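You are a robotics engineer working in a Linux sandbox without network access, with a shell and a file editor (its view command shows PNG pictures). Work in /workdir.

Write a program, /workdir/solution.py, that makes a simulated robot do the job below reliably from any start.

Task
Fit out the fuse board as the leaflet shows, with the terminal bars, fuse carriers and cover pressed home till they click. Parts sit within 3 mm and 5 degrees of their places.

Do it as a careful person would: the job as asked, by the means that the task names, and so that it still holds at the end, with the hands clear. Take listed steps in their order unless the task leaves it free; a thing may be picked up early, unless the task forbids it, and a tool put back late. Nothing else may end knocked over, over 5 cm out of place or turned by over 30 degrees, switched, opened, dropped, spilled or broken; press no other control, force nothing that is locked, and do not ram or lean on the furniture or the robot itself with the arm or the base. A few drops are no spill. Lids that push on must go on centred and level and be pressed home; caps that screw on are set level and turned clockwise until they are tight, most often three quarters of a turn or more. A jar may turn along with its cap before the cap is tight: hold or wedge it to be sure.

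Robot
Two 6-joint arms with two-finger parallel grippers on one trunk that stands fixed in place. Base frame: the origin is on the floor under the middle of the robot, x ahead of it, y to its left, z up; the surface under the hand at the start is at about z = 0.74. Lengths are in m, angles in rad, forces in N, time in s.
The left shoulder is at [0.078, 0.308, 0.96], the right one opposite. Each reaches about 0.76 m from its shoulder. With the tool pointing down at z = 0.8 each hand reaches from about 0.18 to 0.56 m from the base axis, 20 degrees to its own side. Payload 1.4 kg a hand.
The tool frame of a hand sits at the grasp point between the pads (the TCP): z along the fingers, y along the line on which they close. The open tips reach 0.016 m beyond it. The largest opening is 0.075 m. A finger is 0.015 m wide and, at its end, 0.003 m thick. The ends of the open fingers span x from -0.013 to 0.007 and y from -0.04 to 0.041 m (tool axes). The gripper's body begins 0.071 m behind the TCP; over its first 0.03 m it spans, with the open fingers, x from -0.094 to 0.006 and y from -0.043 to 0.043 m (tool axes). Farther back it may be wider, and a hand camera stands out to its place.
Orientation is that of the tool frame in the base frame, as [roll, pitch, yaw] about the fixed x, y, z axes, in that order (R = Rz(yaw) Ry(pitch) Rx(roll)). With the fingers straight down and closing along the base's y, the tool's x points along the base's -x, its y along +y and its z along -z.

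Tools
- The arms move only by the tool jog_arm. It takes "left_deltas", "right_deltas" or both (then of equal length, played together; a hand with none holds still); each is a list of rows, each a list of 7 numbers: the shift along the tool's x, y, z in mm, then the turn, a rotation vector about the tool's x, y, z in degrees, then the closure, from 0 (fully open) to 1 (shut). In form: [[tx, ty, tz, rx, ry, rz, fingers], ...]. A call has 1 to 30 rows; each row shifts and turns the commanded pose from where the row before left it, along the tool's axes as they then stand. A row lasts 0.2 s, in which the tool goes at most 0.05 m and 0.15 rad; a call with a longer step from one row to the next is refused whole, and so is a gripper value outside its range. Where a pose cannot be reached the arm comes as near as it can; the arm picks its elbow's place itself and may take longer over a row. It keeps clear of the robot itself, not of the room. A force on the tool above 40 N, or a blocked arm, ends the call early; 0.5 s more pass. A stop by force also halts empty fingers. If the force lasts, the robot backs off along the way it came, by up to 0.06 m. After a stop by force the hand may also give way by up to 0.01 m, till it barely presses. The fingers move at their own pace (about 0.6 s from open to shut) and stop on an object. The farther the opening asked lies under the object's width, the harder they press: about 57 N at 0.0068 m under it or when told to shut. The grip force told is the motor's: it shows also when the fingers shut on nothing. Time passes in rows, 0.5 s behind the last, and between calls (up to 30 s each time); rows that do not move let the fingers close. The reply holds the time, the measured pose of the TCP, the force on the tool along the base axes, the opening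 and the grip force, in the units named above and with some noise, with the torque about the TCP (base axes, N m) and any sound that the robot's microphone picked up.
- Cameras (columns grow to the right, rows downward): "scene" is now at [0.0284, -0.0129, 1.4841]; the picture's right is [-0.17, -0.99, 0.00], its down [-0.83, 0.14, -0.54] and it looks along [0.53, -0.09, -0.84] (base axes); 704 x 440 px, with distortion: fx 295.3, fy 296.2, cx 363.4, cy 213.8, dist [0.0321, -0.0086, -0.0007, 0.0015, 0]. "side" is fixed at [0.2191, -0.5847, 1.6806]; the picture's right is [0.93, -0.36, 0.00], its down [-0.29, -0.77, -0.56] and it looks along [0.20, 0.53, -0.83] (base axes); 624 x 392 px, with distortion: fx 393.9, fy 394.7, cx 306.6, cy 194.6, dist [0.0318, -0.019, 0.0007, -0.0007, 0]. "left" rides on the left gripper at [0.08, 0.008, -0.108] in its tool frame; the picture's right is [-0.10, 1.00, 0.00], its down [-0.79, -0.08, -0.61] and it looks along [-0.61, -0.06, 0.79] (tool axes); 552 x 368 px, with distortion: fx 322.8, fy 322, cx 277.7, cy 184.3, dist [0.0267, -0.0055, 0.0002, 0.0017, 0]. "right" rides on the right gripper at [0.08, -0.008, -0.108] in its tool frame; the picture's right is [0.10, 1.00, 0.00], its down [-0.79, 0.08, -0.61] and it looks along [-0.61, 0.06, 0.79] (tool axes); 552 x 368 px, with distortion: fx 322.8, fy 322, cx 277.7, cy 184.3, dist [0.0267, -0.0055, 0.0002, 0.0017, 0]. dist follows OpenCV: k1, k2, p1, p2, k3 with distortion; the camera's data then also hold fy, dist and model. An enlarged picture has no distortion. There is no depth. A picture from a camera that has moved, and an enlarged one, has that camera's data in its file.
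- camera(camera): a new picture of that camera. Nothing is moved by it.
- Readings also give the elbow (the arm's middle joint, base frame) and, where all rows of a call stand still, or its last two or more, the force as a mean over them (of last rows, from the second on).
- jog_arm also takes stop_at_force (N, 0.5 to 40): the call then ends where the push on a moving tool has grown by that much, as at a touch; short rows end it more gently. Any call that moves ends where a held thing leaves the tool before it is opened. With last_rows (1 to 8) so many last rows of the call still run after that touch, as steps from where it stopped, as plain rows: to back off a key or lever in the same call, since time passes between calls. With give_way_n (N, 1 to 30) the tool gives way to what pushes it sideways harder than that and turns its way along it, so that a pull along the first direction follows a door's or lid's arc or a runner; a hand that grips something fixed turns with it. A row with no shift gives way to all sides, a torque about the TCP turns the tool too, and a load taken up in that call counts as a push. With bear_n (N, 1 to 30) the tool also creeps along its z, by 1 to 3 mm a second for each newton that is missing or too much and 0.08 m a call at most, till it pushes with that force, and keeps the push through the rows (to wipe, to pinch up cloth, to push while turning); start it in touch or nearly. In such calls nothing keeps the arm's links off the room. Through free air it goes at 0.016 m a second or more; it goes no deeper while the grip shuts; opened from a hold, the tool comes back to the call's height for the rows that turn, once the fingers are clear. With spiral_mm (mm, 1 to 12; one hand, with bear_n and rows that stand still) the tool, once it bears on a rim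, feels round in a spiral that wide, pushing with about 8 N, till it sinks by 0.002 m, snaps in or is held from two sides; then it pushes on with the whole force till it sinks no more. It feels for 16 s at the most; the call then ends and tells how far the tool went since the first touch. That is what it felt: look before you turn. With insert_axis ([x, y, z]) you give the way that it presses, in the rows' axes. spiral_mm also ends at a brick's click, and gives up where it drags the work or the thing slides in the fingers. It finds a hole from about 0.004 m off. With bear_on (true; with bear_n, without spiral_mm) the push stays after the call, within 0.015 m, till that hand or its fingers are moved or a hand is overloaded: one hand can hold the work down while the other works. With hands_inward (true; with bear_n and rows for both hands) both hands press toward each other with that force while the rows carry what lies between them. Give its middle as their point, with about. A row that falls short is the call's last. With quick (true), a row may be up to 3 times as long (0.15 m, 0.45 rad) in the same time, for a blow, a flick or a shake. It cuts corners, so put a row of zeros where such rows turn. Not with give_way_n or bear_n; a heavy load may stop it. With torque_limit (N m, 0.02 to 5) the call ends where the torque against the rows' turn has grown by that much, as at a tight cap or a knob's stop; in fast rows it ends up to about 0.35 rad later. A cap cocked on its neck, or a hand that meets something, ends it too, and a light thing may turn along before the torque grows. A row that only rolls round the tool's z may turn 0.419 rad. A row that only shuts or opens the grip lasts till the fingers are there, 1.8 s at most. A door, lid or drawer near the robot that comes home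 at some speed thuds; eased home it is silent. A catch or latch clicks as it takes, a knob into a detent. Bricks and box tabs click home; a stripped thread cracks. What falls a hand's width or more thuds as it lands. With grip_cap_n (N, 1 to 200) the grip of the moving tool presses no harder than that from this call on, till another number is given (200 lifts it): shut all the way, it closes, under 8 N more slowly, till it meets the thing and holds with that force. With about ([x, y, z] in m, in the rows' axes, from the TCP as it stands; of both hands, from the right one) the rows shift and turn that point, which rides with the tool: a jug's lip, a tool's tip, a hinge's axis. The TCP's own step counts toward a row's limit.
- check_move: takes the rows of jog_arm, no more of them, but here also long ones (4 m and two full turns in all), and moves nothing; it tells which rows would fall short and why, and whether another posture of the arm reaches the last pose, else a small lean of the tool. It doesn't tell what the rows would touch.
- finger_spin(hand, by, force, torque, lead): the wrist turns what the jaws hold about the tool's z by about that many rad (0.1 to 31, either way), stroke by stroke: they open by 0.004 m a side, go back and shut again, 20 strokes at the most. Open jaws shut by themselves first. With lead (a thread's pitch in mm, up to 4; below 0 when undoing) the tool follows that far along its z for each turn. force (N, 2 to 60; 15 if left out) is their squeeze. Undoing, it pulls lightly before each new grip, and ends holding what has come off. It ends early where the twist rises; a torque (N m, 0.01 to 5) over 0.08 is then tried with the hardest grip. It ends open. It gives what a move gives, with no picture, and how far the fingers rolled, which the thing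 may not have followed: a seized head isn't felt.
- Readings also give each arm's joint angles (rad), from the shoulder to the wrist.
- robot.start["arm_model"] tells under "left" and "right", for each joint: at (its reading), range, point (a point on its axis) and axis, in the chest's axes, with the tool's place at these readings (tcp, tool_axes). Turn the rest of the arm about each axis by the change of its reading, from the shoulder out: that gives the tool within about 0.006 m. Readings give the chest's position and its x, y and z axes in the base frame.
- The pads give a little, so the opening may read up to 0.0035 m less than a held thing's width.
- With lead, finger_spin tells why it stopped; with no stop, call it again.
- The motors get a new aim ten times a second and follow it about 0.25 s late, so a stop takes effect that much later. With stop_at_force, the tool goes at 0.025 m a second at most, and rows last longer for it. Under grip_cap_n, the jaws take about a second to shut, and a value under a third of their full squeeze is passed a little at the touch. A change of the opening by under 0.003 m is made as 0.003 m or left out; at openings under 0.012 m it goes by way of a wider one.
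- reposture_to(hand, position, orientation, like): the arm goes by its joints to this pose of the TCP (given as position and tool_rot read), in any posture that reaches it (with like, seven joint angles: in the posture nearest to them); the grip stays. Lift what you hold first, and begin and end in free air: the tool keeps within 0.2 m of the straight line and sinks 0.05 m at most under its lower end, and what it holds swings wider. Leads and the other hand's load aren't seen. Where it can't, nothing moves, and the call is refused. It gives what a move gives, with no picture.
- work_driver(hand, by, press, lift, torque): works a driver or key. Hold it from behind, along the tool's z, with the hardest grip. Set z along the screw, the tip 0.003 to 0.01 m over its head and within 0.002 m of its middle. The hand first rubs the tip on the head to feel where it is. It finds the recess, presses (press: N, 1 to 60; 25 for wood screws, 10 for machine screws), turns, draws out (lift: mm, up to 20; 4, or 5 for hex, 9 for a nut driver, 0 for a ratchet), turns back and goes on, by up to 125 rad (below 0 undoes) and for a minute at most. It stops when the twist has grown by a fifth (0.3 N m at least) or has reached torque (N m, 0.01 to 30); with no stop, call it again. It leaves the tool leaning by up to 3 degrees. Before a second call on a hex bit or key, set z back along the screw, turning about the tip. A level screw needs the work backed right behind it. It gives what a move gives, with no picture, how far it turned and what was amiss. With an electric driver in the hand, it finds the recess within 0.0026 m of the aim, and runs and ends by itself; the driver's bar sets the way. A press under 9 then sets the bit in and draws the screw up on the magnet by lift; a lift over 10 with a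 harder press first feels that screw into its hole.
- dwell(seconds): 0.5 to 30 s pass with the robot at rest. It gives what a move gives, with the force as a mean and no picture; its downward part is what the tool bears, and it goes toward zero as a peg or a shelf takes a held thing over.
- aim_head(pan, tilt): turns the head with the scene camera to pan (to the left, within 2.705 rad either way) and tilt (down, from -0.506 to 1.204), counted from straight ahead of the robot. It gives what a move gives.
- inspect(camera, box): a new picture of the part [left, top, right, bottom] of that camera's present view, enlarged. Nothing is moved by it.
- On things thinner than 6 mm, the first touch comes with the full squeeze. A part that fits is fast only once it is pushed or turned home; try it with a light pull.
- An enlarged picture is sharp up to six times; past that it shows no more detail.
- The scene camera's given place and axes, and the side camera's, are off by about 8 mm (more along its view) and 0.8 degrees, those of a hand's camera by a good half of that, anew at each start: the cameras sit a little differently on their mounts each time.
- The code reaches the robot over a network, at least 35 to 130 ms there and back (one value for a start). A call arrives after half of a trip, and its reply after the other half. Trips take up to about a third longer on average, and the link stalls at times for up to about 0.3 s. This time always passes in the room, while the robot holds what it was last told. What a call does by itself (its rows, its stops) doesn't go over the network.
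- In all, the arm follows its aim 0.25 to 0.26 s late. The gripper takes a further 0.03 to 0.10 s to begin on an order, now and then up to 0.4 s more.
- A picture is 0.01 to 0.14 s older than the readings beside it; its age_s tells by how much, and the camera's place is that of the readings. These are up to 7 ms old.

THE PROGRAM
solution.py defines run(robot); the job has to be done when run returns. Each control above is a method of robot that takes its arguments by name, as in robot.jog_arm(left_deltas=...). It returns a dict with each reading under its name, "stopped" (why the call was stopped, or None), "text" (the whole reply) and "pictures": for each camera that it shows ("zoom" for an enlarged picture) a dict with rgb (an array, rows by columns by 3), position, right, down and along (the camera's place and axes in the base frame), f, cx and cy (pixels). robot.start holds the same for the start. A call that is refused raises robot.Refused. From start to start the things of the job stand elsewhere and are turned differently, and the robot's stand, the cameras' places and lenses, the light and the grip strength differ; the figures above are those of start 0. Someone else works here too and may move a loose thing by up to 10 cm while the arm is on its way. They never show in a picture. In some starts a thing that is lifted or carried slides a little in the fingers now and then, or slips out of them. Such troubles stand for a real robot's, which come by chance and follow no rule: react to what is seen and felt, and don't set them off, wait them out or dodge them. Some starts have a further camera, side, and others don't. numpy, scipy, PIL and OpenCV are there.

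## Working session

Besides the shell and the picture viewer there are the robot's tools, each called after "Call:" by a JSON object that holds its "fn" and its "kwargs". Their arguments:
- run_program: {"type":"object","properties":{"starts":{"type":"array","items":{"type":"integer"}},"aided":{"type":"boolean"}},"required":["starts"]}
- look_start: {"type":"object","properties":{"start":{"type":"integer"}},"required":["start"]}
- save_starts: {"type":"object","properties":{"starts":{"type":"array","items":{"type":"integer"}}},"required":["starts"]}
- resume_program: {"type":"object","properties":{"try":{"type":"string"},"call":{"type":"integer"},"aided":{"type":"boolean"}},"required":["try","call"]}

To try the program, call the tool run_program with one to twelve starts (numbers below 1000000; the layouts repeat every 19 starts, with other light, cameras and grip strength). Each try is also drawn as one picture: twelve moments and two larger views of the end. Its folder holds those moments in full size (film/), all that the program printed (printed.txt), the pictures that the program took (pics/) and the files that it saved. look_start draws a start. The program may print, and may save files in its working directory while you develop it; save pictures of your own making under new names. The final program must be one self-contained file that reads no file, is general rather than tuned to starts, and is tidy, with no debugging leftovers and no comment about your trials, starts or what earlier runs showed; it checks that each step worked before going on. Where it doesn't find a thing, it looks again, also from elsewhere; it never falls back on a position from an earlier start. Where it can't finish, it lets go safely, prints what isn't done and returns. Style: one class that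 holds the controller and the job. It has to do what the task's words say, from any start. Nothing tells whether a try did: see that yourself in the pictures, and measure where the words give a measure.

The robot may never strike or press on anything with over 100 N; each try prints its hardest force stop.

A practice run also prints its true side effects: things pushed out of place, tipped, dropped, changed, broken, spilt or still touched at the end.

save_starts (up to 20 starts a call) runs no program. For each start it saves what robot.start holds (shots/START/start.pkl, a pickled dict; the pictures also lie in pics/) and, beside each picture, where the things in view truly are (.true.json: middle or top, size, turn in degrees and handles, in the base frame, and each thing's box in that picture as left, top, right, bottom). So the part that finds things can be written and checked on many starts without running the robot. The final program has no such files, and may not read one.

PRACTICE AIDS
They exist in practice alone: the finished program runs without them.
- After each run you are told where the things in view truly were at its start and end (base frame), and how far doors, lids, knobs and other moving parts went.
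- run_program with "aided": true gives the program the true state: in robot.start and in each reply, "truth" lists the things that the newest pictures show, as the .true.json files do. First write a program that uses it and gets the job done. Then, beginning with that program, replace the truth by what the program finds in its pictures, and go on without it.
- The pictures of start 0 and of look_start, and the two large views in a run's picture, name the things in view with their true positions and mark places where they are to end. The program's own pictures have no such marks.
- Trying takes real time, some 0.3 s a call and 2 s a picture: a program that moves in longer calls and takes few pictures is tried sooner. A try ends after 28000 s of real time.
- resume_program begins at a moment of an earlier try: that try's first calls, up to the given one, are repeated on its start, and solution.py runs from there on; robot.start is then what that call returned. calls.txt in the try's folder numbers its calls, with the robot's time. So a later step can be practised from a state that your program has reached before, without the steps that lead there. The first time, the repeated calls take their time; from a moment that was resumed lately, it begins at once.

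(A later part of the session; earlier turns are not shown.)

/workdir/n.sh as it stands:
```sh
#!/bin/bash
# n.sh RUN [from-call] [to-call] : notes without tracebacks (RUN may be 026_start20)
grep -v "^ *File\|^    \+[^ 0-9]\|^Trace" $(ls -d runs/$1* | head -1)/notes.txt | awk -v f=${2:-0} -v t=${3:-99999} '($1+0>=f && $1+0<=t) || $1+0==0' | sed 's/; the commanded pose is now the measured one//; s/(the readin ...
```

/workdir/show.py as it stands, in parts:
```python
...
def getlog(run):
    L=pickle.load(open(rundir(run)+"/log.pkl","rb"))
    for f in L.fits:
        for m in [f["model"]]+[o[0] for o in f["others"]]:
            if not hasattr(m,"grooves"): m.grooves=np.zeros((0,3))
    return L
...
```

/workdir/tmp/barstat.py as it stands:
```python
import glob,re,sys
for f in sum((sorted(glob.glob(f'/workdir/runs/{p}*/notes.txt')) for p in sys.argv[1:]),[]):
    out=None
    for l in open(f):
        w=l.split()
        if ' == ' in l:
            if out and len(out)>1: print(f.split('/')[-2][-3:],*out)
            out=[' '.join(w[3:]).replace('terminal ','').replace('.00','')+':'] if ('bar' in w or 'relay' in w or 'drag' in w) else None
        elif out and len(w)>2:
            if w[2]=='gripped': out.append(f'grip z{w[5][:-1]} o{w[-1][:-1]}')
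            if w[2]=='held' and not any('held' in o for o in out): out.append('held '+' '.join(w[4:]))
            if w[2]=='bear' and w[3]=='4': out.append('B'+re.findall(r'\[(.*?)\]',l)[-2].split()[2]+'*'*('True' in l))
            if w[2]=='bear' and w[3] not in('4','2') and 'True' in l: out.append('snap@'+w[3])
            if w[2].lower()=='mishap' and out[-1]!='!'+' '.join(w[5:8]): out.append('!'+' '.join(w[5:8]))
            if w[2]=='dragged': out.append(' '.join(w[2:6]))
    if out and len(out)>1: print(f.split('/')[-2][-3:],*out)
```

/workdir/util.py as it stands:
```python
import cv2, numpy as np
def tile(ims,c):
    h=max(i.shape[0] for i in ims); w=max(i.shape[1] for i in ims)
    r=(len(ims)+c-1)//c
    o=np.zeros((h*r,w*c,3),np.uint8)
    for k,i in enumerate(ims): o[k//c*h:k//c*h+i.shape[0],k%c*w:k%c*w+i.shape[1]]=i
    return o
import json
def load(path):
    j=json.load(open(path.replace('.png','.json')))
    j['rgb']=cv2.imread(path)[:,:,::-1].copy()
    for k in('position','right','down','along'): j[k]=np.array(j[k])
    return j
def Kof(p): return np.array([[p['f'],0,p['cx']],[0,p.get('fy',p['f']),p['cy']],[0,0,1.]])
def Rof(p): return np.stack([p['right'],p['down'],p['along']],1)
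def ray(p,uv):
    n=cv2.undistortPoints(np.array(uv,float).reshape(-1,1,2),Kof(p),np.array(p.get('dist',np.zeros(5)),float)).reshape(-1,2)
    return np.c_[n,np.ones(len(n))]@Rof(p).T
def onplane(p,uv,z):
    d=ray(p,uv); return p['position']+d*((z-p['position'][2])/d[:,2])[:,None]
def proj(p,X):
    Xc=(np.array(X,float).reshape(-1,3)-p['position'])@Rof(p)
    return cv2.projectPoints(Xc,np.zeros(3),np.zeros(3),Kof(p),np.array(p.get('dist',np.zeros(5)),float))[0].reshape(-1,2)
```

Call:
{"fn": "run_program", "kwargs": {"starts": [85,86,87,88,89,90]}}

```text
start 85: the program ran to its end; ended at 1455 s after 752 calls; force stops 0; side effects: none; picture: runs/033_start85/film.png
truly, at the start (base frame, m): green fuse shield middle [0.437, 0.285, 0.747], turned -84.0 degrees; red fuse shield middle [0.592, 0.341, 0.747], turned -78.0 degrees; white fuse shield middle [0.405, 0.413, 0.747], turned -85.0 degrees; blue fuse shield middle [0.407, 0.146, 0.747], turned -99.0 degrees; red fuse shield middle [0.469, 0.234, 0.747], turned -77.0 degrees; yellow fuse shield middle [0.463, 0.34, 0.747], turned -76.0 degrees; white fuse shield middle [0.519, 0.441, 0.747], turned -78.0 degrees; blue fuse shield middle [0.573, 0.229, 0.747], turned -104.0 degrees; green fuse carrier middle [0.398, -0.415, 0.767], turned -103.0 degrees; red fuse carrier middle [0.433, -0.263, 0.767], turned -103.0 degrees; white fuse carrier middle [0.499, -0.332, 0.767], turned -103.0 degrees; blue fuse carrier middle [0.41, -0.365, 0.767], turned -103.0 degrees; red fuse carrier middle [0.476, -0.433, 0.767], turned -103.0 degrees; yellow fuse carrier middle [0.511, -0.281, 0.767], turned -103.0 degrees; white fuse carrier middle [0.421, -0.314, 0.767], turned -103.0 degrees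; blue fuse carrier middle [0.488, -0.382, 0.767], turned -103.0 degrees
truly, at the end (base frame, m): green fuse shield middle [0.528, 0.128, 0.788], turned -90.0 degrees; red fuse shield middle [0.528, 0.016, 0.788], turned -90.0 degrees; white fuse shield middle [0.528, -0.04, 0.788], turned -90.0 degrees; blue fuse shield middle [0.528, -0.068, 0.788], turned -90.0 degrees; red fuse shield middle [0.528, 0.1, 0.788], turned -90.0 degrees; yellow fuse shield middle [0.528, -0.012, 0.788], turned -90.0 degrees; white fuse shield middle [0.528, 0.072, 0.788], turned -90.0 degrees; blue fuse shield middle [0.528, 0.044, 0.788], turned -90.0 degrees; green fuse carrier middle [0.528, 0.129, 0.796], turned -91.0 degrees; red fuse carrier middle [0.528, 0.1, 0.796], turned -91.0 degrees; white fuse carrier middle [0.528, 0.073, 0.796], turned -90.0 degrees; blue fuse carrier middle [0.528, 0.045, 0.796], turned -91.0 degrees; red fuse carrier middle [0.528, 0.017, 0.796], turned -91.0 degrees; yellow fuse carrier middle [0.528, -0.011, 0.796], turned -91.0 degrees; white fuse carrier middle [0.528, -0.039, 0.796], turned -90.0 degrees; blue fuse carrier middle [0.528, -0.067, 0.796], turned -91.0 degrees
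terminal bar 2: the fingers missed the brass bar
The fuse board is fitted out.

start 86: the program ran to its end; ended at 1361 s after 711 calls; force stops 0; side effects: none; picture: runs/033_start86/film.png
truly, at the start (base frame, m): green fuse shield middle [0.416, 0.286, 0.747], turned -72.0 degrees; red fuse shield middle [0.589, 0.334, 0.747], turned -90.0 degrees; white fuse shield middle [0.428, 0.402, 0.747], turned -89.0 degrees; blue fuse shield middle [0.334, 0.128, 0.747], turned -61.0 degrees; red fuse shield middle [0.489, 0.275, 0.747], turned -113.0 degrees; yellow fuse shield middle [0.576, 0.278, 0.747], turned -92.0 degrees; white fuse shield middle [0.582, 0.419, 0.747], turned -114.0 degrees; blue fuse shield middle [0.664, 0.19, 0.747], turned -121.0 degrees; green fuse carrier middle [0.346, -0.343, 0.767], turned -122.0 degrees; red fuse carrier middle [0.428, -0.21, 0.767], turned -122.0 degrees; white fuse carrier middle [0.469, -0.297, 0.767], turned -122.0 degrees; blue fuse carrier middle [0.374, -0.299, 0.767], turned -122.0 degrees; red fuse carrier middle [0.414, -0.385, 0.767], turned -122.0 degrees; yellow fuse carrier middle [0.496, -0.252, 0.767], turned -122.0 degrees; white fuse carrier middle [0.401, -0.255, 0.767], turned -122.0 degrees; blue fuse carrier middle [0.442, -0.341, 0.767], turned -122.0 degrees
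truly, at the end (base frame, m): green fuse shield middle [0.528, 0.128, 0.788], turned -90.0 degrees; red fuse shield middle [0.528, 0.016, 0.788], turned -90.0 degrees; white fuse shield middle [0.528, 0.072, 0.789], turned -90.0 degrees; blue fuse shield middle [0.528, 0.044, 0.788], turned -90.0 degrees; red fuse shield middle [0.528, 0.1, 0.788], turned -90.0 degrees; yellow fuse shield middle [0.528, -0.012, 0.788], turned -90.0 degrees; white fuse shield middle [0.528, -0.04, 0.788], turned -90.0 degrees; blue fuse shield middle [0.528, -0.068, 0.788], turned -90.0 degrees; green fuse carrier middle [0.528, 0.129, 0.796], turned -90.0 degrees; red fuse carrier middle [0.528, 0.101, 0.796], turned -90.0 degrees; white fuse carrier middle [0.528, -0.039, 0.796], turned -91.0 degrees; blue fuse carrier middle [0.528, 0.045, 0.796], turned -91.0 degrees; red fuse carrier middle [0.528, 0.017, 0.796], turned -91.0 degrees; yellow fuse carrier middle [0.528, -0.011, 0.796], turned -90.0 degrees; white fuse carrier middle [0.528, 0.073, 0.797], turned -90.0 degrees; blue fuse carrier middle [0.528, -0.068, 0.796], turned -91.0 degrees
The fuse board is fitted out.

start 87: the program ran to its end; ended at 1247 s after 667 calls; force stops 0; side effects: none; picture: runs/033_start87/film.png
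truly, at the start (base frame, m): green fuse shield middle [0.395, 0.228, 0.747], turned -70.0 degrees; red fuse shield middle [0.565, 0.344, 0.747], turned -92.0 degrees; white fuse shield middle [0.381, 0.398, 0.747], turned -102.0 degrees; blue fuse shield middle [0.466, 0.237, 0.747], turned -94.0 degrees; red fuse shield middle [0.549, 0.296, 0.747], turned -106.0 degrees; yellow fuse shield middle [0.415, 0.296, 0.747], turned -89.0 degrees; white fuse shield middle [0.512, 0.433, 0.747], turned -111.0 degrees; blue fuse shield middle [0.546, 0.235, 0.747], turned -83.0 degrees; green fuse carrier middle [0.377, -0.398, 0.767], turned -76.0 degrees; red fuse carrier middle [0.34, -0.247, 0.767], turned -76.0 degrees; white fuse carrier middle [0.43, -0.278, 0.767], turned -76.0 degrees; blue fuse carrier middle [0.365, -0.348, 0.767], turned -76.0 degrees; red fuse carrier middle [0.455, -0.379, 0.767], turned -76.0 degrees; yellow fuse carrier middle [0.418, -0.228, 0.767], turned -76.0 degrees; white fuse carrier middle [0.352, -0.297, 0.767], turned -76.0 degrees; blue fuse carrier middle [0.443, -0.329, 0.767], turned -76.0 degrees
truly, at the end (base frame, m): green fuse shield middle [0.528, 0.128, 0.788], turned -90.0 degrees; red fuse shield middle [0.528, 0.016, 0.788], turned -90.0 degrees; white fuse shield middle [0.528, 0.072, 0.788], turned -90.0 degrees; blue fuse shield middle [0.528, -0.068, 0.788], turned -90.0 degrees; red fuse shield middle [0.528, 0.1, 0.788], turned -90.0 degrees; yellow fuse shield middle [0.528, -0.012, 0.788], turned -90.0 degrees; white fuse shield middle [0.528, -0.04, 0.788], turned -90.0 degrees; blue fuse shield middle [0.528, 0.044, 0.788], turned -90.0 degrees; green fuse carrier middle [0.528, 0.129, 0.796],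 turned -91.0 degrees; red fuse carrier middle [0.528, 0.017, 0.796], turned -90.0 degrees; white fuse carrier middle [0.528, -0.039, 0.796], turned -90.0 degrees; blue fuse carrier middle [0.528, -0.067, 0.796], turned -90.0 degrees; red fuse carrier middle [0.528, 0.101, 0.796], turned -90.0 degrees; yellow fuse carrier middle [0.528, -0.011, 0.797], turned -90.0 degrees; white fuse carrier middle [0.528, 0.073, 0.797], turned -90.0 degrees; blue fuse carrier middle [0.528, 0.045, 0.796], turned -90.0 degrees
The fuse board is fitted out.

start 88: the program ran to its end; ended at 1486 s after 797 calls; force stops 0; side effects: none; picture: runs/033_start88/film.png
truly, at the start (base frame, m): green fuse shield middle [0.374, 0.182, 0.747], turned -119.0 degrees; red fuse shield middle [0.636, 0.235, 0.747], turned -126.0 degrees; white fuse shield middle [0.377, 0.415, 0.747], turned -113.0 degrees; blue fuse shield middle [0.49, 0.277, 0.747], turned -94.0 degrees; red fuse shield middle [0.638, 0.317, 0.747], turned -120.0 degrees; yellow fuse shield middle [0.372, 0.351, 0.747], turned -116.0 degrees; white fuse shield middle [0.59, 0.416, 0.747], turned -89.0 degrees; blue fuse shield middle [0.518, 0.217, 0.747], turned -79.0 degrees; green fuse carrier middle [0.351, -0.374, 0.767], turned -104.0 degrees; red fuse carrier middle [0.387, -0.223, 0.767], turned -104.0 degrees; white fuse carrier middle [0.453, -0.292, 0.767], turned -104.0 degrees; blue fuse carrier middle [0.363, -0.324, 0.767], turned -104.0 degrees; red fuse carrier middle [0.428, -0.393, 0.767], turned -104.0 degrees; yellow fuse carrier middle [0.465, -0.242, 0.767], turned -104.0 degrees; white fuse carrier middle [0.375, -0.273, 0.767], turned -104.0 degrees; blue fuse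 carrier middle [0.441, -0.343, 0.767], turned -104.0 degrees
truly, at the end (base frame, m): green fuse shield middle [0.528, 0.128, 0.788], turned -90.0 degrees; red fuse shield middle [0.528, 0.1, 0.788], turned -90.0 degrees; white fuse shield middle [0.528, 0.072, 0.788], turned -90.0 degrees; blue fuse shield middle [0.528, 0.044, 0.788], turned -90.0 degrees; red fuse shield middle [0.528, 0.016, 0.788], turned -90.0 degrees; yellow fuse shield middle [0.528, -0.012, 0.788], turned -90.0 degrees; white fuse shield middle [0.528, -0.04, 0.788], turned -90.0 degrees; blue fuse shield middle [0.528, -0.068, 0.788], turned -90.0 degrees; green fuse carrier middle [0.528, 0.129, 0.796], turned -90.0 degrees; red fuse carrier middle [0.528, 0.101, 0.796], turned -90.0 degrees; white fuse carrier middle [0.528, -0.039, 0.796], turned -90.0 degrees; blue fuse carrier middle [0.528, -0.067, 0.796], turned -90.0 degrees; red fuse carrier middle [0.528, 0.017, 0.796], turned -90.0 degrees; yellow fuse carrier middle [0.528, -0.011, 0.796], turned -90.0 degrees; white fuse carrier middle [0.528, 0.073, 0.796], turned -90.0 degrees; blue fuse carrier middle [0.528, 0.045, 0.796], turned -90.0 degrees
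The fuse board is fitted out.

start 89: the program ran to its end; ended at 1439 s after 708 calls; force stops 0; side effects: none; picture: runs/033_start89/film.png
truly, at the start (base frame, m): green fuse shield middle [0.466, 0.294, 0.747], turned -74.0 degrees; red fuse shield middle [0.586, 0.337, 0.747], turned -88.0 degrees; white fuse shield middle [0.391, 0.362, 0.747], turned -106.0 degrees; blue fuse shield middle [0.392, 0.253, 0.747], turned -122.0 degrees; red fuse shield middle [0.465, 0.214, 0.747], turned -100.0 degrees; yellow fuse shield middle [0.485, 0.386, 0.747], turned -116.0 degrees; white fuse shield middle [0.587, 0.389, 0.747], turned -95.0 degrees; blue fuse shield middle [0.564, 0.22, 0.747], turned -89.0 degrees; green fuse carrier middle [0.372, -0.409, 0.767], turned -105.0 degrees; red fuse carrier middle [0.412, -0.258, 0.767], turned -105.0 degrees; white fuse carrier middle [0.476, -0.329, 0.767], turned -105.0 degrees; blue fuse carrier middle [0.386, -0.359, 0.767], turned -105.0 degrees; red fuse carrier middle [0.45, -0.429, 0.767], turned -105.0 degrees; yellow fuse carrier middle [0.489, -0.278, 0.767], turned -105.0 degrees; white fuse carrier middle [0.399, -0.309, 0.767], turned -105.0 degrees; blue fuse carrier middle [0.463, -0.379, 0.767], turned -105.0 degrees
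truly, at the end (base frame, m): green fuse shield middle [0.528, 0.129, 0.791], turned -90.0 degrees; red fuse shield middle [0.528, 0.016, 0.788], turned -90.0 degrees; white fuse shield middle [0.528, 0.072, 0.789], turned -90.0 degrees; blue fuse shield middle [0.528, 0.044, 0.788], turned -90.0 degrees; red fuse shield middle [0.528, 0.1, 0.788], turned -90.0 degrees; yellow fuse shield middle [0.528, -0.012, 0.788], turned -90.0 degrees; white fuse shield middle [0.528, -0.04, 0.788], turned -90.0 degrees; blue fuse shield middle [0.528, -0.068, 0.788], turned -90.0 degrees; green fuse carrier middle [0.528, 0.132, 0.798], turned -90.0 degrees; red fuse carrier middle [0.528, 0.101, 0.797], turned -90.0 degrees; white fuse carrier middle [0.475, -0.329, 0.767], turned -105.0 degrees; blue fuse carrier middle [0.528, 0.045, 0.796], turned -90.0 degrees; red fuse carrier middle [0.449, -0.429, 0.767], turned -105.0 degrees; yellow fuse carrier middle [0.489, -0.278, 0.767], turned -105.0 degrees; white fuse carrier middle [0.528, 0.074, 0.8], turned -90.0 degrees; blue fuse carrier middle [0.462, -0.379, 0.767], turned -105.0 degrees
terminal bar 2: the brass bar is not where it was
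green carrier of way 1: the green carrier of way 1 does not click
green carrier of way 1: the green carrier of way 1 does not click
green carrier of way 1: the green carrier of way 1 does not click
green carrier of way 1: the green carrier of way 1 does not click
green carrier of way 1: the green carrier of way 1 does not click
green carrier of way 1: the green carrier of way 1 does not click
green carrier of way 1: the green carrier of way 1 does not click
Stopping: the green carrier of way 1 could not be fitted.
Not done: green carrier of way 1, white carrier of way 3, red carrier of way 5, yellow carrier of way 6, white carrier of way 7, blue carrier of way 8, cover.

start 90: the program ran to its end; ended at 549 s after 211 calls; force stops 0; side effects: none; picture: runs/033_start90/film.png
truly, at the start (base frame, m): green fuse shield middle [0.336, 0.272, 0.747], turned -98.0 degrees; red fuse shield middle [0.553, 0.347, 0.747], turned -84.0 degrees; white fuse shield middle [0.523, 0.445, 0.747], turned -96.0 degrees; blue fuse shield middle [0.459, 0.284, 0.747], turned -110.0 degrees; red fuse shield middle [0.491, 0.215, 0.747], turned -89.0 degrees; yellow fuse shield middle [0.462, 0.372, 0.747], turned -77.0 degrees; white fuse shield middle [0.61, 0.432, 0.747], turned -75.0 degrees; blue fuse shield middle [0.589, 0.224, 0.747], turned -114.0 degrees; green fuse carrier middle [0.515, -0.423, 0.767], turned -79.0 degrees; red fuse carrier middle [0.486, -0.27, 0.767], turned -79.0 degrees; white fuse carrier middle [0.574, -0.306, 0.767], turned -79.0 degrees; blue fuse carrier middle [0.505, -0.372, 0.767], turned -79.0 degrees; red fuse carrier middle [0.593, -0.408, 0.767], turned -79.0 degrees; yellow fuse carrier middle [0.564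, -0.255, 0.767], turned -79.0 degrees; white fuse carrier middle [0.495, -0.321, 0.767], turned -79.0 degrees; blue fuse carrier middle [0.584, -0.357, 0.767], turned -79.0 degrees
truly, at the end (base frame, m): green fuse shield middle [0.336, 0.272, 0.747], turned -98.0 degrees; red fuse shield middle [0.553, 0.347, 0.747], turned -84.0 degrees; white fuse shield middle [0.523, 0.445, 0.747], turned -96.0 degrees; blue fuse shield middle [0.459, 0.284, 0.747], turned -110.0 degrees; red fuse shield middle [0.491, 0.215, 0.747], turned -89.0 degrees; yellow fuse shield middle [0.462, 0.372, 0.747], turned -77.0 degrees; white fuse shield middle [0.61, 0.432, 0.747], turned -75.0 degrees; blue fuse shield middle [0.589, 0.224, 0.747], turned -114.0 degrees; green fuse carrier middle [0.515, -0.423, 0.767], turned -79.0 degrees; red fuse carrier middle [0.486, -0.27, 0.767], turned -79.0 degrees; white fuse carrier middle [0.574, -0.306, 0.767], turned -79.0 degrees; blue fuse carrier middle [0.505, -0.372, 0.767], turned -79.0 degrees; red fuse carrier middle [0.593, -0.408, 0.767], turned -79.0 degrees; yellow fuse carrier middle [0.564, -0.255, 0.767], turned -79.0 degrees; white fuse carrier middle [0.495, -0.321, 0.767], turned -79.0 degrees; blue fuse carrier middle [0.584, -0.357, 0.767], turned -79.0 degrees
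terminal bar 2: the right arm was stopped: stopped in row 5 (right hand): the held thing left the tool; the commanded pose is now the measured one
terminal bar 2: the terminal bar 2 is not in
terminal bar 2: the brass bar is not where it was
terminal bar 2: the brass bar is not where it was
terminal bar 2: the brass bar is not where it was
terminal bar 2: the brass bar is not where it was
terminal bar 2: the brass bar is not where it was
terminal bar 2: the brass bar is not where it was
Stopping: the terminal bar 2 could not be fitted.
Not done: terminal bar 1, terminal bar 2, green shield of way 1, red shield of way 2, white shield of way 3, blue shield of way 4, red shield of way 5, yellow shield of way 6, white shield of way 7, blue shield of way 8, green carrier of way 1, red carrier of way 2, white carrier of way 3, blue carrier of way 4, red carrier of way 5, yellow carrier of way 6, white carrier of way 7, blue carrier of way 8, cover.
```

```bash
cd /workdir; python3 tmp/carstat.py 033 carrier cover | cut -c1-200 | grep -v "^t8[5678] [3-8]"; python3 tmp/barstat.py 033 | cut -c1-200
```

```text
t85 1 right 52: 4(6) 11(5) BLK 15(1)* S q0.85 z-0.0 p0.4 r0.3
t85 2 right 48: 4(18,y6,x5) 4(11) 11(5) BLK 15(4,x4) S q0.88 z1.0 p-0.5 r-1.0
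t85 push 2 left [0.0 -20.0 0.0] 20.05: 4(5) 10(6) 14(7) 18(4)* S q0.68 z1.0 p0.7 r-0.5
t85 push 3 left [0.0 -20.0 0.0] 19.59: 4(6) 10(7) 14(8) 18(5)* S q1.00 z-0.2 p-2.1 r-0.4
t85 push 7 right [0.0 -30.0 0.0] 19.04: 4(4) 10(5) 14(5) 18(2)* S q1.00 z-0.6 p1.0 r0.2
t85 cover left 25: 4(3) 9(4) 14(4) 19(5)* S q0.96 z-0.2 p-1.5 r0.6
t86 1 right 52: 4(17,y6,x4) 4(17,y6,x4) 4(15) 4(10) 11(5) S q0.62 z-3.2 p-2.6 r-1.2
t86 2 right 44: 4(10) 11(6) 15(5) S q0.65 z0.7 p-2.6 r-0.2
t86 push 1 left [0.0 -15.0 0.0] 20.54: 4(7) 10(8,y-3) 14(8) 18(5)* S q0.93 z0.6 p-0.1 r-1.7
t86 push 2 left [0.0 -15.0 0.0] 20.10: 4(6) 10(8) 14(8) 18(9) 21(6)* S q0.70 z0.8 p-0.1 r-1.0
t86 push 8 right [0.0 -20.0 0.0] 19.42: 4(4) 10(5) 14(6) 18(5) 21(4)* S q0.93 z0.7 p-0.8 r0.6
t86 cover left 25: 4(2) 9(3) 14(3)* S q0.97 z-0.7 p-1.2 r0.9
t87 1 right 52: 4(7) 11(6) BLK 15(1)* S q0.70 z-0.8 p-1.0 r-0.1
t87 2 right 48: 4(7) 11(6) BLK 15(-0)* S q0.75 z-2.1 p-1.4 r0.2
t87 cover left 25: 4(7) 9(7) 9~(6,x-7) 14(7,x-5)* S q0.90 z1.8 p1.3 r-0.1
t88 1 right 52: 4(16) 4(12) 11(7) BLK 15(5) S q0.77 z2.3 p0.7 r0.1
t88 2 right 44: 4(11) 11(6) 15(5) S q0.72 z0.6 p-2.0 r-0.5
t88 push 1 left [0.0 -15.0 0.0] 20.52: 4(6) 10(7) 14(8) 18(6)* S q0.98 z0.0 p-1.7 r-0.4
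t88 push 2 left [0.0 -20.0 0.0] 20.09: 4(6) 10(7) 14(8) 18(5)* S q0.98 z-1.0 p-1.6 r0.4
t88 push 3 left [0.0 -20.0 0.0] 19.62: 4(6) 10(7) 14(8) 18(6)* S q1.00 z0.1 p-1.9 r0.0
t88 push 7 right [0.0 -30.0 0.0] 19.02: 4(4) 10(6) 14(6) 18(4)* S q1.00 z0.3 p-0.4 r-0.4
t88 cover left 25: 4(2) 9(3) 14(4)* S q0.95 z-0.3 p-1.8 r0.3
t89 1 right 52: 4(10) 11(4) S q0.77 z2.5 p2.4 r0.3
t89 2 right 44: 4(6) 11(5) 15(1) S q0.77 z1.2 p-1.4 r0.5
t89 3 right 40: 4(11) 11(6) 15(5) S q0.59 z1.0 p-0.2 r-0.5
t89 4 right 35: 4(10) 11(5) 15(5) 19(2)* S q0.72 z0.7 p-1.1 r0.4
t89 push 1 left [0.0 -15.0 0.0] 20.48: 4(5) 10(6) 14(6) 18(5,y4) 21(5,y5) 24(5,y4) 27(5,y4) 30(2,y5,x-4) S q0.12 z1.7 p-0.8 r-0.2 !carrier of way
t89 push 1 left [0.0 -25.0 0.0] 20.46: 4(4) 10(5) 14(6) 18(7) 21(6,x-4) 24(6,y3,x-5) 27(2,y3,x-7) BLK 30(4) S q0.15 z2.5 p0.3 r-0.3 !carrier of way
t89 push 1 left [-3.9 -29.8 -14.7] 20.: 4(5) 10(6) 14(7) 18(7) 21(6,x-5) 24(6,x-5) 27(3,x-7) 30(3,x-7) S q0.19 z1.9 p0.0 r0.5 !carrier of way
t89 push 1 right [-5.9 -44.7 -14.2] 12: 4(4,y8) S q0.23 z-0.1 p-1.0 r-0.4 !carrier of way
t89 push 1 right [-11.8 -43.9 -28.4] 1: 4(3) 10(3) BLK 14(4,x7) S q0.21 z1.2 p0.3 r0.1 !carrier of way
t89 push 1 left [-2.0 -14.9 -14.9] 20.: 4(4) 10(5) 14(6) 18(7) 21(8) 24(7) 27(7) BLK 30(4) S q0.24 z2.7 p-0.5 r-1.4 !carrier of way
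t89 push 1 left [2.0 -14.9 14.9] 20.44: 4(4) 10(5) 14(6) 18(7) 21(7) 24(7) 27(7) 30(3,x-4) S q0.09 z1.5 p-1.9 r0.0 !carrier of way
t85 relay [646.8 -163.7] right 40 -8 0 24 94.38 [360.0 -60.0] -45: grip z1.7 o9.0
t85 bar 1 left -25 0 0 24 44.75 tilt 6: grip z2.2 o9.3 held 0.76 [0.4 0.6 1.2 -0.6 0.2 0.1] B4.0
t85 relay [714.6 -342.6] right 48 0 -50 64 135.67 [360.0 -120.0] 0: grip z2.7 o0.0 !missed the brass
t85 relay [720.8 -342.1] right 48 0 -35 42 119.35 [360.0 -120.0] 0: grip z1.7 o9.0
t85 bar 2 right -30 0 0 24 43.06 tilt -8: grip z0.7 o9.3 held 0.89 [-0.3 -0.1 0.2 1.2 -0.2 0.2] B3.5
t85 push bar 1 left [0.0 -30.0 0.0] 17.72: B3.8 snap@14
t85 push bar 2 left [0.0 -45.0 0.0] 13.14: B3.1 snap@14
t85 relay [680.4 304.6] left 40 0 0 74.50 53.81 [470.0 300.0] 0: grip z-0.1 o59.5
t86 relay [650.0 -333.4] right 15 -14 0 26 96.54 [360.0 -120.0] -45: grip z1.3 o9.2
t86 bar 1 left -20 0 0 24 47.34 tilt 8: grip z-0.1 o9.2 held 0.91 [0.0 -1.7 -0.3 0.4 1.0 0.2] B2.7
t86 relay [682.0 -191.4] right 48 0 -20 32 119.10 [360.0 -120.0] 45: grip z-0.1 o9.2
t86 bar 2 right -30 0 0 24 53.71 tilt -4: grip z0.9 o9.3 held 0.86 [-0.3 0.6 0.1 0.1 -0.2 0.2] B7.2 B2.3
t86 push bar 1 left [0.0 -30.0 0.0] 17.74: B3.5 snap@10
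t86 push bar 2 left [0.0 -45.0 0.0] 12.93: B2.5 snap@10
t86 relay [682.0 341.2] left 35 0 0 74.50 53.86 [470.0 360.0] -90: grip z1.2 o59.5
t87 relay [554.3 -266.7] right 10 0 0 24 70.05 [360.0 -120.0] -45: grip z0.9 o9.2
t87 bar 1 left -20 0 0 24 50.03 tilt 8: grip z0.4 o9.2 held 0.95 [0.2 -0.1 0.8 -0.4 0.1 -0.2] B2.7
t87 relay [649.1 -388.1] right 40 0 0 24 102.70 [360.0 -120.0] 45: grip z0.3 o8.8
t87 bar 2 right -25 0 0 24 53.33 tilt -12: grip z1.4 o9.2 held 0.81 [0.0 -0.3 -0.1 0.6 0.0 0.1] B3.5
t87 push bar 1 left [0.0 -30.0 0.0] 17.72: B3.1 snap@10
t87 push bar 2 left [0.0 -45.0 0.0] 13.41: B3.0 snap@14
t87 relay [668.5 274.4] left 35 0 0 74.50 51.29 [470.0 300.0] 0: grip z-1.0 o59.5
t88 relay [549.5 -297.2] right 0 0 0 24 70 [360.0 -60.0] -45: grip z1.6 o9.1
t88 bar 1 left -20 0 0 24 48.39 tilt 8: grip z0.4 o9.2 held 0.81 [0.1 -0.5 -0.2 0.6 0.0 0.1] B2.2
t88 bar 2 right -30 0 0 24 60.57 tilt -8: grip z-0.2 o9.2 held 0.84 [-0.0 -0.5 0.1 0.0 -0.0 -0.1] B6.3 B5.3 B7.1 B7.2 B6.9 B5.7 B6.7 B7.3 B4.9
t88 push bar 1 left [0.0 -30.0 0.0] 17.75: B3.7 snap@10
t88 push bar 2 left [0.0 -45.0 0.0] 13.29: B4.0 snap@14
t88 relay [734.2 306.6] left 60 0 0 74.50 65.43 [470.0 300.0] 45: grip z1.0 o59.4
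t89 relay [593.8 -230.2] right 0 -8 0 24 75.28 [360.0 -60.0] -45: grip z0.8 o9.4
t89 bar 1 left -20 0 0 24 41.88 tilt 6: grip z0.6 o9.4 held 0.74 [0.1 -0.2 0.5 0.5 0.0 0.1] B2.2
t89 bar 2 right -25 0 0 24 53.43 tilt -8: !bar is not
t89 bar 2 right -15 0 0 24 63.97 tilt -10: grip z0.5 o9.4 held 0.72 [-0.1 0.1 -0.5 0.4 -0.1 0.2] B2.9
t89 push bar 1 left [0.0 -30.0 0.0] 17.72: B3.3 snap@14
t89 push bar 2 right [5.2 -39.8 14.4] 17.06: B2.8 snap@10
t90 relay [658.4 -269.2] right 0 20 0 26 106.99 [360.0 -60.0] -45: grip z1.5 o9.0
t90 bar 1 left -30 0 0 24 53.56 tilt 8: grip z1.6 o9.2 held 0.85 [-0.0 -0.0 -0.8 0.0 0.1 0.4] B1.8
t90 relay [654.0 -429.5] right 30 14 0 26 111.14 [405.0 -120.0] 0: grip z0.8 o9.0
t90 bar 2 right -30 0 0 24 41.88 tilt -6: grip z1.6 o9.5 !arm was stopped: !bar 2 is
t90 bar 2 right -20 0 0 24 62.10 tilt -8: !bar is not
t90 bar 2 right -10 0 0 24 88.37 tilt -10: !bar is not
t90 bar 2 right -10 0 0 24 103.37 tilt -10: !bar is not
t90 bar 2 right -30 0 0 24 126.27 tilt -6: !bar is not
t90 bar 2 right -20 0 0 24 147.10 tilt -8: !bar is not
t90 bar 2 right -10 0 0 24 173.37 tilt -10: !bar is not
```

```bash
cd /workdir; ./n.sh 033_start90 | awk '/== terminal bar 2/{f=1} f{print; n++} n>48{exit}' | cut -c1-200
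```

```text
 105   245 == terminal bar 2 right -30 0 0 24.00 41.88 tilt -6.00
 107   251 loose 0.64 1.00 [1.2 -0.1 1.2 0.1 -0.1 0.4]
 108   253   settle [-0.5 1.0 0.3]
 109   253 loose 0.54 1.00 [0.1 -0.3 0.5 -0.0 -0.0 0.4]
 110   256   settle [-0.1 1.2 1.6]
 111   258 gripped [-0.1 1.2 1.6] 9.50
 114   262 TEXT stopped in row 5 (right hand): the held thing left the tool
 115   263 mishap the right arm was stopped: stopped in row 5 (right hand): the held thing left the tool
 116   265 MISHAP the terminal bar 2 is not in
 122   272 stock 18 [] []
 122   272 survey 18
 123   290 checkpoint
 123   290 == terminal bar 2 right -20 0 0 24.00 62.10 tilt -8.00
 127   301 loose 0.39 0.74 [2.5 -0.6 -0.3 -0.0 -0.0 -0.1]
 127   301 MISHAP the brass bar is not where it was
 134   312 stock 17 [] [('bar', 'brass')]
 134   312 survey 17
 137   337 stock 17 [] [('bar', 'brass')]
 139   341 stock 18 [('bar', 'brass', array([ 415., -116.]), (0.5, 0.62)), ('bar', 'brass', array([403., -97.]), (0.5, 0.63))] []
 140   343 checkpoint
 140   343 == terminal bar 2 right -10 0 0 24.00 88.37 tilt -10.00
 143   350 loose 0.37 0.45 [4.6 0.2 0.1 0.0 -0.1 -2.2]
 143   350 MISHAP the brass bar is not where it was
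 150   361 stock 17 [] [('bar', 'brass')]
 150   361 survey 17
 153   386 stock 17 [] [('bar', 'brass')]
 156   390 stock 18 [('bar', 'brass', array([ 411., -116.]), (0.57, 0.65)), ('bar', 'brass', array([399., -98.]), (0.52, 0.67))] []
 157   393 checkpoint
 157   393 == terminal bar 2 right -10 0 0 24.00 103.37 tilt -10.00
 160   401 loose 0.48 0.30 [7.0 1.8 0.2 -0.1 -0.2 -0.9]
 160   401 MISHAP the brass bar is not where it was
 166   410 stock 18 [] []
 166   410 survey 18
 167   428 checkpoint
 167   428 == terminal bar 2 right -30 0 0 24.00 126.27 tilt -6.00
 171   438 loose 0.49 0.84 [-3.0 -0.2 -0.7 0.0 0.0 0.3]
 171   438 MISHAP the brass bar is not where it was
 178   451 stock 17 [] [('bar', 'brass')]
 178   451 survey 17
 181   474 stock 17 [] [('bar', 'brass')]
 184   478 stock 18 [('bar', 'brass', array([ 414., -115.]), (0.5, 0.6))] []
 185   481 checkpoint
 185   481 == terminal bar 2 right -20 0 0 24.00 147.10 tilt -8.00
 188   487 loose 0.49 0.74 [4.7 1.9 0.1 0.1 -0.1 -3.3]
 188   487 MISHAP the brass bar is not where it was
 195   499 stock 17 [] [('bar', 'brass')]
 195   499 survey 17
 198   522 stock 17 [] [('bar', 'brass')]
 201   526 stock 18 [('bar', 'brass', array([ 413., -115.]), (0.51, 0.57)), ('bar', 'brass', array([401., -97.]), (0.45, 0.5))] []
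```

```bash
cd /workdir; python3 show.py 033_start90 109,127,143,171 2 "" 1; python3 - <<'E'
from show import *
L=getlog('033_start90')
for c in L.calls:
    if 111<=c[0]<=116: print(c[0],c[1],len(c[2].get('right_deltas',[])),{k:v for k,v in c[3].items() if k.startswith('right') and 'elbow' not in k and 'joint' not in k or k in('stopped','heard','clock')})
E
```

```text
111 jog_arm 3 {'stopped': None, 'clock': 257.8, 'right_position': [0.4054, -0.0925, 0.761], 'right_tool_rot': [3.112, -0.492, 1.628], 'right_ft_force': [0.0, 1.0, -0.1], 'right_mean force': [0.09, 0.45, 0.33], 'right_wrist_torque': [-0.05, 0.02, -0.03], 'right_opening': 0.0095, 'right_grip_force': 50.5}
112 jog_arm 8 {'stopped': None, 'clock': 260.0, 'right_position': [0.4035, -0.0925, 0.7809], 'right_tool_rot': [3.119, -0.49, 1.625], 'right_ft_force': [-0.1, 0.5, -3.2], 'right_wrist_torque': [0.06, -0.06, 0.0], 'right_opening': 0.0095, 'right_grip_force': 51.0}
113 jog_arm 2 {'stopped': None, 'clock': 261.0, 'right_position': [0.3987, -0.0949, 0.8279], 'right_tool_rot': [3.136, -0.483, 1.616], 'right_ft_force': [0.5, 0.1, -1.8], 'right_wrist_torque': [0.06, -0.07, 0.0], 'right_opening': 0.0095, 'right_grip_force': 50.9}
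114 jog_arm 14 {'stopped': 'stopped in row 5 (right hand): the held thing left the tool; the commanded pose is now the measured one', 'clock': 262.4, 'right_position': [0.4768, -0.0704, 0.8413], 'right_tool_rot': [3.065, -0.494, 1.642], 'right_ft_force': [-1.8, -0.3, 0.2], 'right_wrist_torque': [0.02, 0.02, -0.04], 'right_opening': 0.0, 'right_grip_force': 39.6}
115 reposture_to 0 {'stopped': None, 'clock': 263.2, 'right_position': [0.4773, -0.0709, 0.8417], 'right_tool_rot': [3.063, -0.496, 1.641], 'right_ft_force': [0.1, 0.3, 0.3], 'right_wrist_torque': [-0.01, 0.01, -0.01], 'right_opening': 0.0, 'right_grip_force': 38.5}
116 jog_arm 6 {'stopped': None, 'clock': 264.9, 'right_position': [0.478, -0.0707, 0.8704], 'right_tool_rot': [3.058, -0.499, 1.644], 'right_ft_force': [-0.4, 0.1, -0.5], 'right_wrist_torque': [-0.03, -0.06, 0.0], 'right_opening': 0.0, 'right_grip_force': 39.1}
```

View /workdir/tmp/a.png

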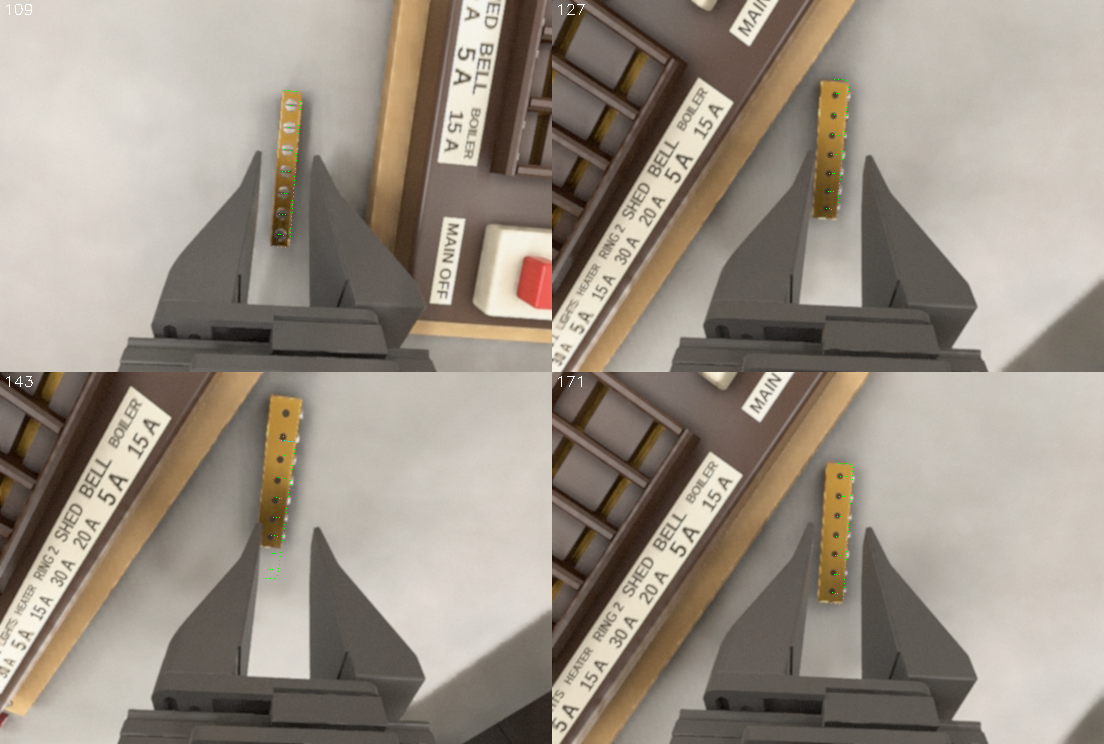

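```bash
cd /workdir; python3 tmp/carstat.py 033 carrier | cut -c1-150 | grep "^t8[5678] [3-8]"; ./n.sh 033_start89 | awk '/== push green/{f=1} f{print; n++} n>17{exit}' | cut -c1-150; ./n.sh 033_start88 | awk '/== white carrier of way 7/{f=1} f&&/bear/{print; n++} n>3{exit}' | cut -c1-150;  ./n.sh 033_start88 | awk '/== push white carrier of way 7/{f=1} f&&/bear/{print; n++} n>3{exit}' | cut -c1-150
```

```text
t85 3 right 40: 4(8) 11(6) 15(5) S q0.71 z3.8 p0.6 r0.1
t85 4 right 35: 4(11) 11(5) 15(5) 19(2)* S q0.83 z-0.3 p1.1 r0.8
t85 5 right 30: 4(5) 11(6) 15(2)* S q0.83 z0.3 p-1.0 r0.2
t85 6 right 25: 4(7) 11(6) 15(3)* S q0.89 z-0.3 p1.7 r-0.5
t85 7 right 20: 4(11) 11(7) 15(7) 19(7) S q1.00 z2.5 p-0.8 r1.5
t85 8 right 20: 4(9) 11(5) 15(5) 19(2)* S q0.94 z-0.8 p0.3 r-0.1
t86 3 right 40: 4(7) 11(5) 15(2) S q1.00 z1.0 p0.1 r-0.0
t86 4 right 35: 4(8) 11(5) 15(4) 19(1)* S q0.46 z0.6 p-1.3 r-0.2
t86 5 right 30: 4(9) 11(5) 15(4) 19(1)* S q1.00 z-0.1 p1.7 r0.1
t86 6 right 25: 4(12) 11(7) 15(6) 19(4)* S q0.87 z0.5 p-1.1 r0.4
t86 7 right 20: 4(9) 11(6) 15(3)* S q1.00 z0.2 p-2.5 r-0.3
t86 8 right 15: 4(10) 11(5) 15(5) 19(5) S q0.60 z2.8 p-1.3 r-0.5
t87 3 right 40: 4(8) 11(7) 15(4)* S q1.00 z0.5 p-0.2 r0.7
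t87 4 right 35: 4(9) 11(6) 15(6) 19(3)* S q0.82 z-0.1 p1.5 r0.7
t87 5 right 30: 4(11) 11(6) 15(6) 19(4)* S q0.85 z-0.5 p1.8 r0.2
t87 6 right 30: 4(7) 11(6) 15(4)* S q0.89 z-0.4 p2.5 r-0.2
t87 7 right 25: 4(11) 11(8) 15(8) 19(4)* S q0.97 z-0.1 p0.3 r-0.0
t87 8 right 20: 4(7) 11(7) 15(7) 19(5)* S q0.97 z-0.3 p-1.6 r-0.5
t88 3 right 40: 4(10) 11(6) 15(5) S q0.73 z2.0 p-4.4 r-0.9
t88 4 right 35: 4(10) 11(6) 15(5) 19(2)* S q0.75 z0.1 p0.1 r0.1
t88 5 right 30: 4(10) 11(5) 15(5) 19(3)* S q1.00 z0.3 p-1.7 r0.1
t88 6 right 25: 4(10) 11(6) 15(6) 19(3)* S q0.96 z0.4 p-1.5 r0.3
t88 7 right 20: 4(10) 11(6) 15(7) 19(7) S q1.00 z3.3 p-1.6 r-0.0
t88 8 right 20: 4(9) 11(5) 15(5) 19(2)* S q0.95 z-0.1 p-2.1 r-0.1
 542  1088 == push green carrier of way 1 left [0.0 -15.0 0.0] 20.48
 548  1106 board 0.86 0.52 [-0.3 0.3 -0.3 -0.2 0.2 -0.3] [0.2 0.2 0.3 0.1 0.1 0.1]
 549  1109   settle [-0.7 0.6 -0.5]
 551  1113 bear 4 [0.0 0.0] [4.2 -1.4 5.9] [0.4 -0.5 5.1] [0.2 -0.2 -0.0] False
 552  1115 bear 10 [0.0 0.0] [0.9 0.3 10.3] [0.3 -0.2 6.0] [0.1 -0.1 0.0] False
 553  1116 bear 14 [0.0 0.0] [0.9 -0.3 15.0] [0.7 0.8 6.5] [-0.1 -0.3 0.0] False
 554  1118 bear 18 [0.0 0.0] [-2.1 0.1 17.5] [0.2 4.0 5.0] [-1.3 0.1 0.3] False
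 555  1119 bear 21 [0.0 0.0] [1.0 -0.5 21.9] [-0.2 4.8 5.1] [-1.3 0.1 0.3] False
 556  1120 bear 24 [0.0 0.0] [-1.4 0.3 22.9] [-1.9 3.9 4.9] [-1.4 0.5 0.5] False
 557  1122 bear 27 [0.0 0.0] [-0.8 0.4 26.3] [-2.2 4.4 5.3] [-1.5 0.7 0.4] False
 558  1123 bear 30 [0.0 0.0] [-0.9 0.2 28.8] [-4.0 5.1 1.5] [-1.7 1.1 0.5] False
 561  1128 board 0.87 0.54 [-0.0 -0.4 -0.0 -0.1 0.0 -0.2] [0.1 0.2 0.3 0.1 0.1 0.1]
 561  1128 seated 0.64 0.12 [-0.1 0.2 1.7 -0.8 -0.2 0.0]
 561  1128 MISHAP the green carrier of way 1 does not click
 567  1138 stock 5 [] []
 567  1138 survey 5
 568  1146 checkpoint
 568  1146 == push green carrier of way 1 left [0.0 -25.0 0.0] 20.46
 682  1272 bear 4 [0.0 0.0] [-1.2 -0.1 5.9] [2.3 0.4 10.4] [-0.3 -0.6 0.2] False
 683  1274 bear 11 [0.0 0.0] [1.2 0.7 12.4] [1.3 0.5 6.3] [-0.1 -0.5 0.1] False
 684  1275 bear 15 [0.0 0.0] [-1.7 -0.8 15.8] [1.2 -0.4 6.7] [-0.0 -0.2 0.3] False
 685  1277 bear 19 [0.0 0.0] [1.0 1.1 20.5] [0.7 -0.0 6.9] [-0.0 -0.2 0.0] False
 722  1344 bear 4 [0.0 0.0] [-3.3 -2.0 5.1] [0.2 -0.1 4.3] [-0.0 -0.2 -0.2] False
 723  1345 bear 10 [0.0 0.0] [-3.2 -1.8 11.5] [-0.4 -1.2 5.6] [0.2 0.1 -0.3] False
 724  1347 bear 14 [0.0 0.0] [-3.4 -2.5 14.2] [-0.6 -2.2 6.0] [0.5 0.2 -0.4] False
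 725  1348 bear 18 [0.0 0.0] [-0.6 -0.5 18.5] [-1.7 -2.5 3.6] [0.7 0.3 -0.4] True
```

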